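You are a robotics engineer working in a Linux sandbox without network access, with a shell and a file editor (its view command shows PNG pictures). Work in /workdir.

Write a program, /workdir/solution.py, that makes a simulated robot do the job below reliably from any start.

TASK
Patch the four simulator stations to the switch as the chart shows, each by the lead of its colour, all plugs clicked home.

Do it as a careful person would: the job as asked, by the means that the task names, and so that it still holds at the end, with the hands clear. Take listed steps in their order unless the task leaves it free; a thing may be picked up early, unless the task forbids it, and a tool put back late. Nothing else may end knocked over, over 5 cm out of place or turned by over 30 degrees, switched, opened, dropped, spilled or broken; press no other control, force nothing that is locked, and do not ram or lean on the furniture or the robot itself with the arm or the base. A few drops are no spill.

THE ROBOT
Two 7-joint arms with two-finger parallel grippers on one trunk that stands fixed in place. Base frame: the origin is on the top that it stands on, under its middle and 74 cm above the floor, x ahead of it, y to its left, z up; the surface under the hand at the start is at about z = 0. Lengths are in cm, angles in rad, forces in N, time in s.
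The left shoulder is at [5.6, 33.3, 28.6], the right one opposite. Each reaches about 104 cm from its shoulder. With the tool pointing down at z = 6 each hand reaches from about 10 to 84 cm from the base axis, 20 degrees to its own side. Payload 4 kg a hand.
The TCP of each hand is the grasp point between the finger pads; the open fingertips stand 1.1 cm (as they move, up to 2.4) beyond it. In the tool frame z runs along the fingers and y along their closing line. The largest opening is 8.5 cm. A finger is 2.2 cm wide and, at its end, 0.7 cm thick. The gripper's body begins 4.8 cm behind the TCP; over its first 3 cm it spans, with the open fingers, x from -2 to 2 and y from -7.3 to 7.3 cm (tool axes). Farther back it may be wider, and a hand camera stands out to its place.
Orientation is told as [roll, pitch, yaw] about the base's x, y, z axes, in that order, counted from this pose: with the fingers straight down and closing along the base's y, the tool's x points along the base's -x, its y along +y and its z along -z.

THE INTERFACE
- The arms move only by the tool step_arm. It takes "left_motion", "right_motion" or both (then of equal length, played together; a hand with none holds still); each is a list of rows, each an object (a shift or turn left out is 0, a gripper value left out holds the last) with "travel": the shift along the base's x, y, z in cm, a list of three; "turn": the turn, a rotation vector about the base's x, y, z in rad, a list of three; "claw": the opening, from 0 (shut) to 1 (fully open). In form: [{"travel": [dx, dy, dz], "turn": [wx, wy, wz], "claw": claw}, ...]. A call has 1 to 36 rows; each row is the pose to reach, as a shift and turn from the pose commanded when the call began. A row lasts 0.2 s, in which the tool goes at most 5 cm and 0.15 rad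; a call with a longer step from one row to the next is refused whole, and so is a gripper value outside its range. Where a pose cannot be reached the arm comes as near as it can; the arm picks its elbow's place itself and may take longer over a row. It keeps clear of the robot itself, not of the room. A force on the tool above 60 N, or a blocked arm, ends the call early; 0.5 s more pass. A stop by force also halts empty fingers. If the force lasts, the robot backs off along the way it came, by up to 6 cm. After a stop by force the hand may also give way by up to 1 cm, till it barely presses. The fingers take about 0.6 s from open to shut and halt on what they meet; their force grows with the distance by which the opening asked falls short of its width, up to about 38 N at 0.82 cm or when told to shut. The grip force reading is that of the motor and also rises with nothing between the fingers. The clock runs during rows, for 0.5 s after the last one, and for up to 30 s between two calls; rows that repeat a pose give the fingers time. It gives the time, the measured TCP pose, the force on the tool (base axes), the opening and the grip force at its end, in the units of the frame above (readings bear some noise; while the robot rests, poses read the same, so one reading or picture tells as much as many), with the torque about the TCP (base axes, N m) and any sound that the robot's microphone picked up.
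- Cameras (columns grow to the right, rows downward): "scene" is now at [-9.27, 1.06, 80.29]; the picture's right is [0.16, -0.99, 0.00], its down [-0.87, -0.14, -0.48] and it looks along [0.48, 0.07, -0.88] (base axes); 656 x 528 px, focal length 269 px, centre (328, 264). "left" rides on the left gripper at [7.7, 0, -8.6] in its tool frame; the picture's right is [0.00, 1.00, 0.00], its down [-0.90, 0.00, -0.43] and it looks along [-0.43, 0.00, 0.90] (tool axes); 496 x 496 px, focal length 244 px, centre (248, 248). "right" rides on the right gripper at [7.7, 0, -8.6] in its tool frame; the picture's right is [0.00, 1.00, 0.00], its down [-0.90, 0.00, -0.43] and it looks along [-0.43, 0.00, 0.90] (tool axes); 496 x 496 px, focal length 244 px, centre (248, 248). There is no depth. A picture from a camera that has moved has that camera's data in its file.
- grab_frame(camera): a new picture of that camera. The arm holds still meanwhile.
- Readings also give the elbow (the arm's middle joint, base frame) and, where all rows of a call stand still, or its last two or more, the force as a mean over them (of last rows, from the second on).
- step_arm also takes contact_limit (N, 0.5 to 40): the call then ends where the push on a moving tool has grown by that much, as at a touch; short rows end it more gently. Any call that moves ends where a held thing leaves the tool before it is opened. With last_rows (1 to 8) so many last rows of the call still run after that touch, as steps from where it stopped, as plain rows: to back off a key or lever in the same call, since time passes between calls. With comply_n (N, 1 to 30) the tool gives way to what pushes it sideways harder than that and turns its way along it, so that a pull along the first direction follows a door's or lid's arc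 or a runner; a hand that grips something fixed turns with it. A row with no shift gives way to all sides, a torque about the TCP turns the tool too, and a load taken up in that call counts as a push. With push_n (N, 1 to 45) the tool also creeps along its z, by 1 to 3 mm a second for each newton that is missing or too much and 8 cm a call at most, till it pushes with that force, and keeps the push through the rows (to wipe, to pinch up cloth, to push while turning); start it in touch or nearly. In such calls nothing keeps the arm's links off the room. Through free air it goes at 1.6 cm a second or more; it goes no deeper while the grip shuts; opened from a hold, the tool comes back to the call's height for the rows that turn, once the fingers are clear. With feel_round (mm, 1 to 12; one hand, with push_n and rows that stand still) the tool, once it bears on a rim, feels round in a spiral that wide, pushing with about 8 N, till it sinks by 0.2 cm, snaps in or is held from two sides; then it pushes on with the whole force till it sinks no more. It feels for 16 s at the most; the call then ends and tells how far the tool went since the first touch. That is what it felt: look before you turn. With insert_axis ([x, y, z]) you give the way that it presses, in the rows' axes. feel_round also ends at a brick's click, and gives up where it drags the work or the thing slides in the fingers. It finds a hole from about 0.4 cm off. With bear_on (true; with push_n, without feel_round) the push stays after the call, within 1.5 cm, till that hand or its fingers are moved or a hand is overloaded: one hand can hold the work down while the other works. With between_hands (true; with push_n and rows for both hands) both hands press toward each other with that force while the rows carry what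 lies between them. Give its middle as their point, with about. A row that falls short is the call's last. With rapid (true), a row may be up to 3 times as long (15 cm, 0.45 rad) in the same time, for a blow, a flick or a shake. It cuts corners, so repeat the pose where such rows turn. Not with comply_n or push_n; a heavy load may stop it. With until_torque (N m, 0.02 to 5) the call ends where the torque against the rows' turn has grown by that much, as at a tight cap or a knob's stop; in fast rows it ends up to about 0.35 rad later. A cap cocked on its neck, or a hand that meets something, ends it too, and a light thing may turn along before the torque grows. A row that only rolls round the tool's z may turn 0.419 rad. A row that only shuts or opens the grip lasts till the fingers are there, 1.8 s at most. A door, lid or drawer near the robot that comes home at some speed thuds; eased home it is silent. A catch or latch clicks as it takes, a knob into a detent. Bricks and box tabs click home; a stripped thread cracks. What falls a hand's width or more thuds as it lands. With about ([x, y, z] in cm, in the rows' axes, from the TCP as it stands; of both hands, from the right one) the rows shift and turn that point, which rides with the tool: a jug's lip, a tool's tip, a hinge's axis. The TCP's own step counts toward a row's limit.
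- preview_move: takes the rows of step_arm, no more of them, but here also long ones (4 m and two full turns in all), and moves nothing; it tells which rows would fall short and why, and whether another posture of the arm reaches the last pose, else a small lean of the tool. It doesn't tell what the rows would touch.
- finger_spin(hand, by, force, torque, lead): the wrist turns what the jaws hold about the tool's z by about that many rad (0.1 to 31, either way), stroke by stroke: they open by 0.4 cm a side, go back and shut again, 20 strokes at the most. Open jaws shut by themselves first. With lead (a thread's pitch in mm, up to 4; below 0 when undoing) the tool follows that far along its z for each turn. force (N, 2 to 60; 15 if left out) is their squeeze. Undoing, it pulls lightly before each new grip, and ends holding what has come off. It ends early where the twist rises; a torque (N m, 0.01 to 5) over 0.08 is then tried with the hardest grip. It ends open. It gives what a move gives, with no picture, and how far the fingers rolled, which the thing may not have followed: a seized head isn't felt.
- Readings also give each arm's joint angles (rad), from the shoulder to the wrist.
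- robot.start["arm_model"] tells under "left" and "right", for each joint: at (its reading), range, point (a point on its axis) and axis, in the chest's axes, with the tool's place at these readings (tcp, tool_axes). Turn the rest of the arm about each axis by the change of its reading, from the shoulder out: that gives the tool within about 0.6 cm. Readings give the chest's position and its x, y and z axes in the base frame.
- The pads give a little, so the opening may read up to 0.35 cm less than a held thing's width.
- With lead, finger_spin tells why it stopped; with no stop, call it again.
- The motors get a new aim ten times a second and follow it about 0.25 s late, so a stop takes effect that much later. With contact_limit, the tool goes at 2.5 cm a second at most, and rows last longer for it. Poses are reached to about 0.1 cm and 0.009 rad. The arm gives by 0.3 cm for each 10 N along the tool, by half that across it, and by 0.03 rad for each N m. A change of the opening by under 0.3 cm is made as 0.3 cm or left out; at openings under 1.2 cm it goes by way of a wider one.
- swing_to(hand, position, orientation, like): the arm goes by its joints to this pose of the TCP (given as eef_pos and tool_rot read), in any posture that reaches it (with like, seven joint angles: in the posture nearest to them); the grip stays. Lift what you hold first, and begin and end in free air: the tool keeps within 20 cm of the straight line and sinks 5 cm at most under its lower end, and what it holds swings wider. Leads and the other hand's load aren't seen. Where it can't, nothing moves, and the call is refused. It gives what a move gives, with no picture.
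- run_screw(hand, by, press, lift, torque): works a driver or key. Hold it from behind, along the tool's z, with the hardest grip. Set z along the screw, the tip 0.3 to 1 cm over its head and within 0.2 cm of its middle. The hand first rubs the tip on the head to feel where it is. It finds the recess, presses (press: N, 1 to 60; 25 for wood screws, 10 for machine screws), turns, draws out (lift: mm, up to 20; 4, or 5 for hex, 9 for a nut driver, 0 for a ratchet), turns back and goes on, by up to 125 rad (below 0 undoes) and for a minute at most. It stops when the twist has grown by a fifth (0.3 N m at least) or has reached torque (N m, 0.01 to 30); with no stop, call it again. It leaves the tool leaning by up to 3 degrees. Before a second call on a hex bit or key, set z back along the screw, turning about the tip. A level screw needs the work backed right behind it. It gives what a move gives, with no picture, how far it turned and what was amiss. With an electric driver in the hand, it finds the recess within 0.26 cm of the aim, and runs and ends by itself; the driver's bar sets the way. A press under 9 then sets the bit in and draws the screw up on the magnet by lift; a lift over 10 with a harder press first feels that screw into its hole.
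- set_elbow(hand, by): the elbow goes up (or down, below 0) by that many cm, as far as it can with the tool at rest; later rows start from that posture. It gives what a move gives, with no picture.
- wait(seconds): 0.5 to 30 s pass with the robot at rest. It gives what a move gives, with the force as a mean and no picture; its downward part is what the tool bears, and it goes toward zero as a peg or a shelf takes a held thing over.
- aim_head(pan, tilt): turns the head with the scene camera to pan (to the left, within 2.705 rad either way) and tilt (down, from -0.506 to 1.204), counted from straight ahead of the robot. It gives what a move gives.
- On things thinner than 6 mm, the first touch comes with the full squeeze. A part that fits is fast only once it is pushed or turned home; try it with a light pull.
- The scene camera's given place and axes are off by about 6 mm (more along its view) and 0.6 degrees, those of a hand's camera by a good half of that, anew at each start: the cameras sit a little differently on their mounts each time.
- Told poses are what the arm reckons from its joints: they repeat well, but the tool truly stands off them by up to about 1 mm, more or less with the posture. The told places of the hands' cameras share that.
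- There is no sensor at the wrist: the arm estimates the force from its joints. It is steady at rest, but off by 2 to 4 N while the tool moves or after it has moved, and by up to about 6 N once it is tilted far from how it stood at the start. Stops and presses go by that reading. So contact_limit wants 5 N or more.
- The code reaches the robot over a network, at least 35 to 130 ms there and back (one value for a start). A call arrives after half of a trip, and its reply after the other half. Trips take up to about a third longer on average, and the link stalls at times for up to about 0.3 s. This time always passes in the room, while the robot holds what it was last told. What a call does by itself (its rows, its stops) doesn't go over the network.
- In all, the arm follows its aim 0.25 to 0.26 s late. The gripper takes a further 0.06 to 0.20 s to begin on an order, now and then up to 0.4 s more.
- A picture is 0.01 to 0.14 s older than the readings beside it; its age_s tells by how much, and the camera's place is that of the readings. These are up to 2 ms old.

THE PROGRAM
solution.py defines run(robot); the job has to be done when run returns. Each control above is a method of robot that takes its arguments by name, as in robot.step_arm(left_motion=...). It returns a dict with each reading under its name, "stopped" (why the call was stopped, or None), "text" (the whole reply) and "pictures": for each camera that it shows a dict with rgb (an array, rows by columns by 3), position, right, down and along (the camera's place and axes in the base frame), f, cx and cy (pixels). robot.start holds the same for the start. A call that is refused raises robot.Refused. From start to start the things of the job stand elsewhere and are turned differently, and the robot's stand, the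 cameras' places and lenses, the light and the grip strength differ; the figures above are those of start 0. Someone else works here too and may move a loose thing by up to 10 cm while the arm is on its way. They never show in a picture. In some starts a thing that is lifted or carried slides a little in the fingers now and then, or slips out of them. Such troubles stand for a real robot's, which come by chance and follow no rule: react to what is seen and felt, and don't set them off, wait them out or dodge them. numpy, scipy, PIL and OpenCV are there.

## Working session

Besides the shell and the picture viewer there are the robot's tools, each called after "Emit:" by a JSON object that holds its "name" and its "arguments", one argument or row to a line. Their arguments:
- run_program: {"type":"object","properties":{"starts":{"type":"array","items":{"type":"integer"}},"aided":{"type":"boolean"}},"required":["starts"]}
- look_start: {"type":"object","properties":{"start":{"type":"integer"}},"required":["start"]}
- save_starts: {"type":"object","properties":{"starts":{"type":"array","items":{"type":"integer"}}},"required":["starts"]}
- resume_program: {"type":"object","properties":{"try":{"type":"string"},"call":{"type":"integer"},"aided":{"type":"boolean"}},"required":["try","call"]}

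Start 0 reads:
clock: 0.0
left_eef_pos: [43.62, 32.44, 29.46]
left_tool_rot: [0.0, -0.002, 0.0]
left_force: [0.0, 0.0, 0.0]
left_ft_torque: [0.0, 0.0, 0.0]
left_gripper_width: 8.51
left_grip_force: 0.0
left_joint angles: [-0.909, 0.539, -1.429, 1.67, 0.541, 1.412, 2.55]
left_elbow: [18.09, 50.3, 64.98]
right_eef_pos: [45.56, -6.22, 36.52]
right_tool_rot: [0.0, 0.0, 0.0]
right_force: [0.0, 0.0, 0.0]
right_ft_torque: [0.0, 0.0, 0.0]
right_gripper_width: 8.51
right_grip_force: 0.1
right_joint angles: [0.436, 0.415, -0.262, 1.161, 0.105, 1.578, 2.464]
right_elbow: [21.48, -26.39, 67.2]
chest position: [0.01, 0.01, 28.58]
chest axes: [[1.0, 0.0, 0.0], [0.0, 1.0, 0.0], [0.0, 0.0, 1.0]]
head pan, tilt: [0.155, 1.066]
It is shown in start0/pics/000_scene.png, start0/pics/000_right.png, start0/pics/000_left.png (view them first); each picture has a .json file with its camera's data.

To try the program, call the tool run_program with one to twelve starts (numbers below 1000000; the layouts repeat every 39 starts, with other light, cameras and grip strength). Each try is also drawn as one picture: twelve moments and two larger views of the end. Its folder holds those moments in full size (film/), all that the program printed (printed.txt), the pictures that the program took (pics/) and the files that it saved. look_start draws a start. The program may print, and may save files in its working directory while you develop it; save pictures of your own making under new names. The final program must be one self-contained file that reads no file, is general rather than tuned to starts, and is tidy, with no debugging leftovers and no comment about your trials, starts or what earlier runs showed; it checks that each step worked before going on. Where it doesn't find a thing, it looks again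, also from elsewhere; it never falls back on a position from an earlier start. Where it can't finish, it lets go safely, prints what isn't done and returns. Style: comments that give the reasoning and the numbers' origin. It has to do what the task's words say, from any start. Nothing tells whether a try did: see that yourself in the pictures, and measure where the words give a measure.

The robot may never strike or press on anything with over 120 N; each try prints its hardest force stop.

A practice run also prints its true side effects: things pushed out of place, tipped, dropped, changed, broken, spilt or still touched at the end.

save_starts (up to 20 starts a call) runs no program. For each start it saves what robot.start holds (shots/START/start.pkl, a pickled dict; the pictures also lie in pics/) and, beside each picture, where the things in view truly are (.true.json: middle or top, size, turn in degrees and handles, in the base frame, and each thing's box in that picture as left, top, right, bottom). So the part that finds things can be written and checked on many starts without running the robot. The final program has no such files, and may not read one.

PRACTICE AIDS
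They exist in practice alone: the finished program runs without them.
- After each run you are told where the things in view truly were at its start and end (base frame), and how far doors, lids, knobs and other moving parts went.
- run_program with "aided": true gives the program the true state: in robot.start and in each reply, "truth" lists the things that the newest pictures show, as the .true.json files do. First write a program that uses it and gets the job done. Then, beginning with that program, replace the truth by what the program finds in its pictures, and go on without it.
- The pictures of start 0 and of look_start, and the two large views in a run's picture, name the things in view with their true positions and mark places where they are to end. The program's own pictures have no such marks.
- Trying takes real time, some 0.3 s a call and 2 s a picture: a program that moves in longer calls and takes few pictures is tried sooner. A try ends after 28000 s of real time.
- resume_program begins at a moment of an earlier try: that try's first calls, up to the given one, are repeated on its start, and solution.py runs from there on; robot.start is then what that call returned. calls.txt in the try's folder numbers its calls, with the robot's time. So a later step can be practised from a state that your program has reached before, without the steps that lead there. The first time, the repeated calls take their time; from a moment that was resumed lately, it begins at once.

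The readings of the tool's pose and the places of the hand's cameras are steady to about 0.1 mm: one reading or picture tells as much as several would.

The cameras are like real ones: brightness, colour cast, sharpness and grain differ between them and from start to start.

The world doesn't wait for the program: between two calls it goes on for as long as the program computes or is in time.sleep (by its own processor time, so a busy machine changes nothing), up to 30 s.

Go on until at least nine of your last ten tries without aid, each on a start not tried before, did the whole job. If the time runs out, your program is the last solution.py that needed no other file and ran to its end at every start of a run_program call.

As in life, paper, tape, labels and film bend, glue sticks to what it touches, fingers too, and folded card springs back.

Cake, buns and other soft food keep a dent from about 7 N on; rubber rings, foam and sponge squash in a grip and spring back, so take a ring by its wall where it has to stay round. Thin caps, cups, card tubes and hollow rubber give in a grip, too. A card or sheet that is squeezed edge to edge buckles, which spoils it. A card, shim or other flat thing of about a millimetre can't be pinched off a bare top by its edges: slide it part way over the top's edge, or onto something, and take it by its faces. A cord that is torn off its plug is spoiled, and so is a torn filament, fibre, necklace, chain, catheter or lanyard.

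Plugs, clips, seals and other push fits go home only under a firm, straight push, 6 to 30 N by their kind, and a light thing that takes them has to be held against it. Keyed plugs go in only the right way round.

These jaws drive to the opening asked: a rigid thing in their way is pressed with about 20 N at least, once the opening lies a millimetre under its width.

```bash
cd /workdir; ls -laR . | head -60; cat start0/pics/*.json; nproc; free -g; python3 -c "import cv2, numpy, scipy; print(cv2.__version__, numpy.__version__, scipy.__version__)"
```

```text
.:
total 16
drwxr-xr-x  4 agent agent 4096 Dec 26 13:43 .
drwxr-xr-x 22 root  root  4096 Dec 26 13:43 ..
drwxr-xr-x  2 agent agent 4096 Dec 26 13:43 pics
drwxr-xr-x  3 agent agent 4096 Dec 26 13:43 start0

./pics:
total 8
drwxr-xr-x 2 agent agent 4096 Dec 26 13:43 .
drwxr-xr-x 4 agent agent 4096 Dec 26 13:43 ..

./start0:
total 12
drwxr-xr-x 3 agent agent 4096 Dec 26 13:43 .
drwxr-xr-x 4 agent agent 4096 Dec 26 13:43 ..
drwxr-xr-x 2 agent agent 4096 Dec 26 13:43 pics

./start0/pics:
total 1228
drwxr-xr-x 2 agent agent   4096 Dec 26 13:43 .
drwxr-xr-x 3 agent agent   4096 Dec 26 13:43 ..
-rw-r--r-- 1 agent agent    192 Jan  1  1970 000_left.json
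-rw-r--r-- 1 agent agent 333761 Jan  1  1970 000_left.png
-rw-r--r-- 1 agent agent    190 Jan  1  1970 000_right.json
-rw-r--r-- 1 agent agent 379598 Jan  1  1970 000_right.png
-rw-r--r-- 1 agent agent    194 Jan  1  1970 000_scene.json
-rw-r--r-- 1 agent agent 517526 Jan  1  1970 000_scene.png
{"position": [35.9, 32.35, 38.08], "right": [0.0005, 1.0, -0.0008], "down": [0.9017, -0.0002, 0.4323], "along": [0.4323, -0.001, -0.9017], "f": 244.4, "cx": 248.0, "cy": 248.0, "age_s": 0.112}{"position": [37.85, -6.29, 45.16], "right": [0.0008, 1.0, 0.0], "down": [0.9021, -0.0007, 0.4315], "along": [0.4315, -0.0003, -0.9021], "f": 244.4, "cx": 248.0, "cy": 248.0, "age_s": 0.125}{"position": [-9.27, 1.06, 80.29], "right": [0.1552, -0.9879, 0.0], "down": [-0.8651, -0.1359, -0.4828], "along": [0.4769, 0.0749, -0.8757], "f": 269.1, "cx": 328.0, "cy": 264.0, "age_s": 0.126}2
               total        used        free      shared  buff/cache   available
Mem:               3           0           3           0           0           3
Swap:              0           0           0
4.12.0 2.3.5 1.16.1
```

View /workdir/start0/pics/000_scene.png

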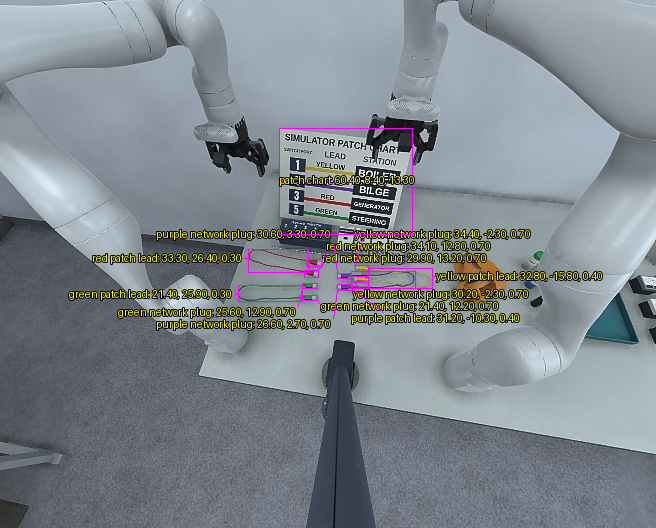

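View /workdir/start0/pics/000_right.png

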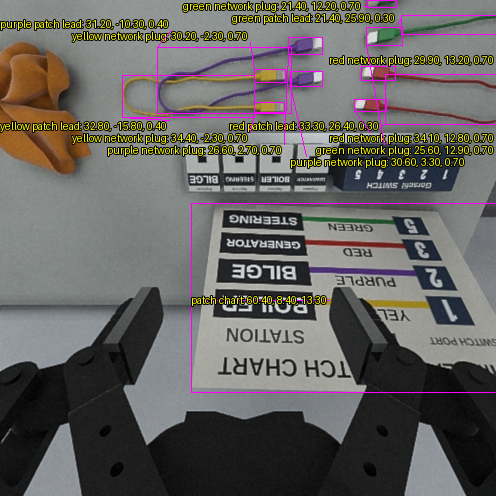

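View /workdir/start0/pics/000_left.png

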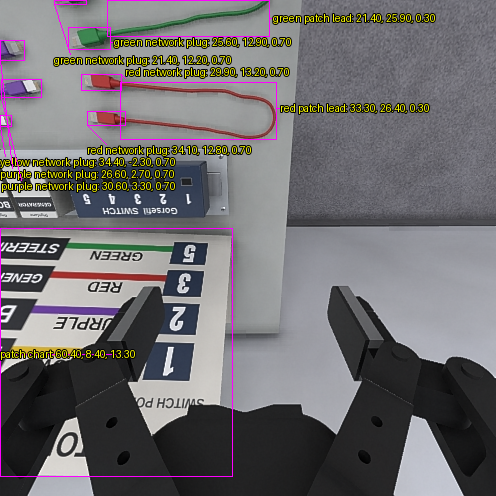

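Emit:
{"name": "save_starts", "arguments": {
  "starts": [0,1,2,3,4,5,6,7,8,9,10,11,12,13,14,15,16,17,18,19]
}}

```text
shots/0: start.pkl, pics/000_scene.true.json, pics/000_right.true.json, pics/000_left.true.json
shots/1: start.pkl, pics/000_scene.true.json, pics/000_right.true.json, pics/000_left.true.json
shots/2: start.pkl, pics/000_scene.true.json, pics/000_right.true.json, pics/000_left.true.json
shots/3: start.pkl, pics/000_scene.true.json, pics/000_right.true.json, pics/000_left.true.json
shots/4: start.pkl, pics/000_scene.true.json, pics/000_right.true.json, pics/000_left.true.json
shots/5: start.pkl, pics/000_scene.true.json, pics/000_right.true.json, pics/000_left.true.json
shots/6: start.pkl, pics/000_scene.true.json, pics/000_right.true.json, pics/000_left.true.json
shots/7: start.pkl, pics/000_scene.true.json, pics/000_right.true.json, pics/000_left.true.json
shots/8: start.pkl, pics/000_scene.true.json, pics/000_right.true.json, pics/000_left.true.json
shots/9: start.pkl, pics/000_scene.true.json, pics/000_right.true.json, pics/000_left.true.json
shots/10: start.pkl, pics/000_scene.true.json, pics/000_right.true.json, pics/000_left.true.json
shots/11: start.pkl, pics/000_scene.true.json, pics/000_right.true.json, pics/000_left.true.json
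shots/12: start.pkl, pics/000_scene.true.json, pics/000_right.true.json, pics/000_left.true.json
shots/13: start.pkl, pics/000_scene.true.json, pics/000_right.true.json, pics/000_left.true.json
shots/14: start.pkl, pics/000_scene.true.json, pics/000_right.true.json, pics/000_left.true.json
shots/15: start.pkl, pics/000_scene.true.json, pics/000_right.true.json, pics/000_left.true.json
shots/16: start.pkl, pics/000_scene.true.json, pics/000_right.true.json, pics/000_left.true.json
shots/17: start.pkl, pics/000_scene.true.json, pics/000_right.true.json, pics/000_left.true.json
shots/18: start.pkl, pics/000_scene.true.json, pics/000_right.true.json, pics/000_left.true.json
shots/19: start.pkl, pics/000_scene.true.json, pics/000_right.true.json, pics/000_left.true.json
```

```bash
cd /workdir; ls -la shots/0 shots/0/pics; cat shots/0/pics/000_scene.true.json; echo; python3 -c "
import pickle
s=pickle.load(open('shots/0/start.pkl','rb'))
for k,v in s.items():
    if k=='pictures':
        for c,p in v.items(): print(c,{kk:(vv if kk!='rgb' else vv.shape) for kk,vv in p.items()})
    else: print(k,v)
"
```

```text
shots/0:
total 2476
drwxr-xr-x  3 agent agent    4096 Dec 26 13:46 .
drwxr-xr-x 22 agent agent    4096 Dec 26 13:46 ..
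drwxr-xr-x  2 agent agent    4096 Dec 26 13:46 pics
-rw-r--r--  1 agent agent 2519887 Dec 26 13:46 start.pkl

shots/0/pics:
total 1200
drwxr-xr-x 2 agent agent   4096 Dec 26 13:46 .
drwxr-xr-x 3 agent agent   4096 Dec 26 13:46 ..
-rw-r--r-- 1 agent agent    192 Jan  1  1970 000_left.json
-rw-r--r-- 1 agent agent 319167 Jan  1  1970 000_left.png
-rw-r--r-- 1 agent agent   2167 Jan  1  1970 000_left.true.json
-rw-r--r-- 1 agent agent    190 Jan  1  1970 000_right.json
-rw-r--r-- 1 agent agent 378019 Jan  1  1970 000_right.png
-rw-r--r-- 1 agent agent   2266 Jan  1  1970 000_right.true.json
-rw-r--r-- 1 agent agent    194 Jan  1  1970 000_scene.json
-rw-r--r-- 1 agent agent 492170 Jan  1  1970 000_scene.png
-rw-r--r-- 1 agent agent   2286 Jan  1  1970 000_scene.true.json
{"time_s": 0.0, "things": [{"name": "red patch lead", "centre": [33.3, 26.4, 0.3], "corners": [[30.2, 15.8, 0.7], [34.4, 15.4, 0.7], [35.9, 35.4, 0.2], [32.6, 35.6, 0.2]], "top_z": 0.7, "box": [248, 249, 308, 272]}, {"name": "red network plug", "centre": [29.9, 13.2, 0.7], "size": [1.4, 1.3, 3.7], "yaw": 175.0, "tilt": 90, "foot_top_z": [0.0, 1.3], "box": [304, 270, 318, 277]}, {"name": "red network plug", "centre": [34.1, 12.8, 0.7], "size": [1.4, 1.3, 3.7], "yaw": 175.0, "tilt": 90, "foot_top_z": [0.0, 1.3], "box": [307, 259, 322, 266]}, {"name": "yellow patch lead", "centre": [32.8, -15.8, 0.4], "corners": [[30.4, -5.0, 0.7], [31.4, -25.1, 0.2], [34.4, -25.2, 0.2], [34.4, -5.0, 0.8]], "top_z": 0.8, "box": [368, 268, 432, 288]}, {"name": "yellow network plug", "centre": [30.2, -2.3, 0.7], "size": [1.4, 1.3, 3.7], "yaw": 4.0, "tilt": 90, "foot_top_z": [0.0, 1.3], "box": [353, 276, 368, 282]}, {"name": "yellow network plug", "centre": [34.4, -2.3, 0.7], "size": [1.4, 1.3, 3.7], "yaw": 1.0, "tilt": 88, "foot_top_z":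 [0.0, 1.4], "box": [355, 265, 369, 271]}, {"name": "green patch lead", "centre": [21.4, 25.9, 0.3], "corners": [[18.3, 34.6, 0.2], [21.0, 14.8, 0.7], [25.2, 15.5, 0.7], [21.5, 35.1, 0.2]], "top_z": 0.7, "box": [238, 285, 302, 301]}, {"name": "green network plug", "centre": [21.4, 12.2, 0.7], "size": [1.4, 1.3, 3.7], "yaw": -171.0, "tilt": 90, "foot_top_z": [0.0, 1.3], "box": [301, 295, 317, 300]}, {"name": "green network plug", "centre": [25.6, 12.9, 0.7], "size": [1.4, 1.3, 3.7], "yaw": -171.0, "tilt": 90, "foot_top_z": [0.0, 1.3], "box": [302, 283, 317, 288]}, {"name": "purple patch lead", "centre": [31.2, -10.3, 0.4], "corners": [[27.0, 0.0, 0.7], [31.5, -19.6, 0.7], [34.7, -18.9, 0.8], [31.0, 0.7, 0.7]], "top_z": 0.8, "box": [351, 271, 415, 288]}, {"name": "purple network plug", "centre": [26.6, 2.7, 0.7], "size": [1.4, 1.3, 3.7], "yaw": 9.0, "tilt": 90, "foot_top_z": [0.0, 1.3], "box": [337, 284, 352, 290]}, {"name": "purple network plug", "centre": [30.6, 3.3, 0.7], "size": [1.4, 1.3, 3.7], "yaw": 9.0, "tilt": 90, "foot_top_z": [0.0, 1.3], "box": [337, 273, 351, 278]}, {"name": "patch chart", "centre": [60.4, 8.4, 13.3], "size": [42.0, 19.3, 26.5], "yaw": -92.0, "tilt": 0, "foot_top_z": [0.0, 26.5], "box": [279, 128, 412, 234]}]}
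stopped None
text clock: 0.0
left_eef_pos: [43.62, 32.44, 29.46]
left_tool_rot: [0.0, -0.002, 0.0]
left_force: [0.0, 0.0, 0.0]
left_ft_torque: [0.0, 0.0, 0.0]
left_gripper_width: 8.51
left_grip_force: 0.0
left_joint angles: [-0.909, 0.539, -1.429, 1.67, 0.541, 1.412, 2.55]
left_elbow: [18.09, 50.3, 64.98]
right_eef_pos: [45.56, -6.22, 36.52]
right_tool_rot: [0.0, 0.0, 0.0]
right_force: [0.0, 0.0, 0.0]
right_ft_torque: [0.0, 0.0, 0.0]
right_gripper_width: 8.51
right_grip_force: 0.1
right_joint angles: [0.436, 0.415, -0.262, 1.161, 0.105, 1.578, 2.464]
right_elbow: [21.48, -26.39, 67.2]
chest position: [0.01, 0.01, 28.58]
chest axes: [[1.0, 0.0, 0.0], [0.0, 1.0, 0.0], [0.0, 0.0, 1.0]]
head pan, tilt: [0.155, 1.066]
clock 0.0
left_eef_pos [43.62, 32.44, 29.46]
left_tool_rot [0.0, -0.002, 0.0]
left_force [0.0, 0.0, 0.0]
left_ft_torque [0.0, 0.0, 0.0]
left_gripper_width 8.51
left_grip_force 0.0
left_joint angles [-0.909, 0.539, -1.429, 1.67, 0.541, 1.412, 2.55]
left_elbow [18.09, 50.3, 64.98]
right_eef_pos [45.56, -6.22, 36.52]
right_tool_rot [0.0, 0.0, 0.0]
right_force [0.0, 0.0, 0.0]
right_ft_torque [0.0, 0.0, 0.0]
right_gripper_width 8.51
right_grip_force 0.1
right_joint angles [0.436, 0.415, -0.262, 1.161, 0.105, 1.578, 2.464]
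right_elbow [21.48, -26.39, 67.2]
chest position [0.01, 0.01, 28.58]
chest axes [[1.0, 0.0, 0.0], [0.0, 1.0, 0.0], [0.0, 0.0, 1.0]]
head pan, tilt [0.155, 1.066]
scene {'position': array([-9.27,  1.06, 80.29]), 'right': array([ 0.1552, -0.9879,  0.    ]), 'down': array([-0.8651, -0.1359, -0.4828]), 'along': array([ 0.4769,  0.0749, -0.8757]), 'f': 269.1, 'cx': 328.0, 'cy': 264.0, 'age_s': 0.126, 'rgb': (528, 656, 3)}
right {'position': array([37.85, -6.29, 45.16]), 'right': array([8.e-04, 1.e+00, 0.e+00]), 'down': array([ 9.021e-01, -7.000e-04,  4.315e-01]), 'along': array([ 4.315e-01, -3.000e-04, -9.021e-01]), 'f': 244.4, 'cx': 248.0, 'cy': 248.0, 'age_s': 0.125, 'rgb': (496, 496, 3)}
left {'position': array([35.9 , 32.35, 38.08]), 'right': array([ 5.e-04,  1.e+00, -8.e-04]), 'down': array([ 9.017e-01, -2.000e-04,  4.323e-01]), 'along': array([ 0.4323, -0.001 , -0.9017]), 'f': 244.4, 'cx': 248.0, 'cy': 248.0, 'age_s': 0.112, 'rgb': (496, 496, 3)}
arm_model {'left': {'at': [-0.90879, 0.53913, -1.42908, 1.66941, 0.54035, 1.41232, 2.55062], 'range': [[-3.05433, 3.05433], [-2.19911, 2.19911], [-3.05433, 3.05433], [0.03491, 2.53073], [-3.05433, 3.05433], [-2.04204, 2.04204], [-3.05433, 3.05433]], 'point': [[6.0, 33.0, -12.83], [5.58, 33.33, 0.0], [11.71, 42.24, 18.06], [18.09, 50.28, 36.44], [34.92, 38.32, 33.49], [43.6, 32.48, 31.83], [43.6, 32.45, 15.09]], 'axis': [[0.0, 0.0, -1.0], [-0.7888, 0.6147, 0.0], [0.3156, 0.4049, 0.8582], [0.4108, 0.7569, -0.5083], [0.8201, -0.5503, -0.1567], [0.5572, 0.8304, -0.0002], [0.0009, -0.0009, -1.0]], 'slides': [False, False, False, False, False, False, False], 'tcp': [43.62, 32.44, 0.88], 'tool_axes': [[-1.0, 0.0, -0.0009], [0.0, 1.0, -0.0009], [0.0009, -0.0009, -1.0]]}, 'right': {'at': [0.43668, 0.41469, -0.26162, 1.16082, 0.10455, 1.57848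, 2.4651], 'range': [[-3.05433, 3.05433], [-2.19911, 2.19911], [-3.05433, 3.05433], [0.03491, 2.53073], [-3.05433, 3.05433], [-2.04204, 2.04204], [-3.05433, 3.05433]], 'point': [[6.0, -33.0, -12.83], [6.23, -33.49, 0.0], [14.18, -30.48, 19.26], [21.46, -26.4, 38.58], [37.32, -12.86, 38.81], [45.57, -6.22, 38.89], [45.56, -6.2, 22.15]], 'axis': [[0.0, 0.0, 1.0], [-0.4229, 0.9062, 0.0], [-0.3651, -0.1704, -0.9153], [-0.6231, 0.7752, 0.1042], [-0.7799, -0.6259, -0.0078], [-0.6259, 0.7799, -0.0001], [-0.0002, 0.0, 1.0]], 'slides': [False, False, False, False, False, False, False], 'tcp': [45.56, -6.2, 7.94], 'tool_axes': [[-1.0, 0.0002, -0.0002], [0.0002, 1.0, 0.0], [0.0002, 0.0, -1.0]]}}
```

Emit:
{"name": "save_starts", "arguments": {
  "starts": [20,21,22,23,24,25,26,27,28,29,30,31,32,33,34,35,36,37,38]
}}

```text
shots/20: start.pkl, pics/000_scene.true.json, pics/000_right.true.json, pics/000_left.true.json
shots/21: start.pkl, pics/000_scene.true.json, pics/000_right.true.json, pics/000_left.true.json
shots/22: start.pkl, pics/000_scene.true.json, pics/000_right.true.json, pics/000_left.true.json
shots/23: start.pkl, pics/000_scene.true.json, pics/000_right.true.json, pics/000_left.true.json
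shots/24: start.pkl, pics/000_scene.true.json, pics/000_right.true.json, pics/000_left.true.json
shots/25: start.pkl, pics/000_scene.true.json, pics/000_right.true.json, pics/000_left.true.json
shots/26: start.pkl, pics/000_scene.true.json, pics/000_right.true.json, pics/000_left.true.json
shots/27: start.pkl, pics/000_scene.true.json, pics/000_right.true.json, pics/000_left.true.json
shots/28: start.pkl, pics/000_scene.true.json, pics/000_right.true.json, pics/000_left.true.json
shots/29: start.pkl, pics/000_scene.true.json, pics/000_right.true.json, pics/000_left.true.json
shots/30: start.pkl, pics/000_scene.true.json, pics/000_right.true.json, pics/000_left.true.json
shots/31: start.pkl, pics/000_scene.true.json, pics/000_right.true.json, pics/000_left.true.json
shots/32: start.pkl, pics/000_scene.true.json, pics/000_right.true.json, pics/000_left.true.json
shots/33: start.pkl, pics/000_scene.true.json, pics/000_right.true.json, pics/000_left.true.json
shots/34: start.pkl, pics/000_scene.true.json, pics/000_right.true.json, pics/000_left.true.json
shots/35: start.pkl, pics/000_scene.true.json, pics/000_right.true.json, pics/000_left.true.json
shots/36: start.pkl, pics/000_scene.true.json, pics/000_right.true.json, pics/000_left.true.json
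shots/37: start.pkl, pics/000_scene.true.json, pics/000_right.true.json, pics/000_left.true.json
shots/38: start.pkl, pics/000_scene.true.json, pics/000_right.true.json, pics/000_left.true.json
```

```bash
cd /workdir; mkdir -p v tools; cat > tools/mont.py <<'E'
import sys, cv2, numpy as np
def mont(ims, cols, out):
    h=max(i.shape[0] for i in ims); w=max(i.shape[1] for i in ims)
    rows=(len(ims)+cols-1)//cols
    M=np.zeros((rows*h,cols*w,3),np.uint8)
    for k,i in enumerate(ims):
        if i.ndim==2: i=np.dstack([i]*3)
        M[k//cols*h:k//cols*h+i.shape[0],k%cols*w:k%cols*w+i.shape[1]]=i
    cv2.imwrite(out,M)
E
python3 -c "
import sys; sys.path.insert(0,'tools')
from mont import *
for b in range(0,39,12):
    ims=[]
    for s in range(b,min(b+12,39)):
        i=cv2.imread(f'shots/{s}/pics/000_scene.png')[90:350,170:490]
        i=cv2.resize(i,None,fx=1.5,fy=1.5,interpolation=cv2.INTER_CUBIC)
        cv2.putText(i,str(s),(5,25),0,0.8,(0,0,255),2)
        ims.append(i)
    mont(ims,4,f'v/sc{b}.png')
"
```

```text
(no output)
```

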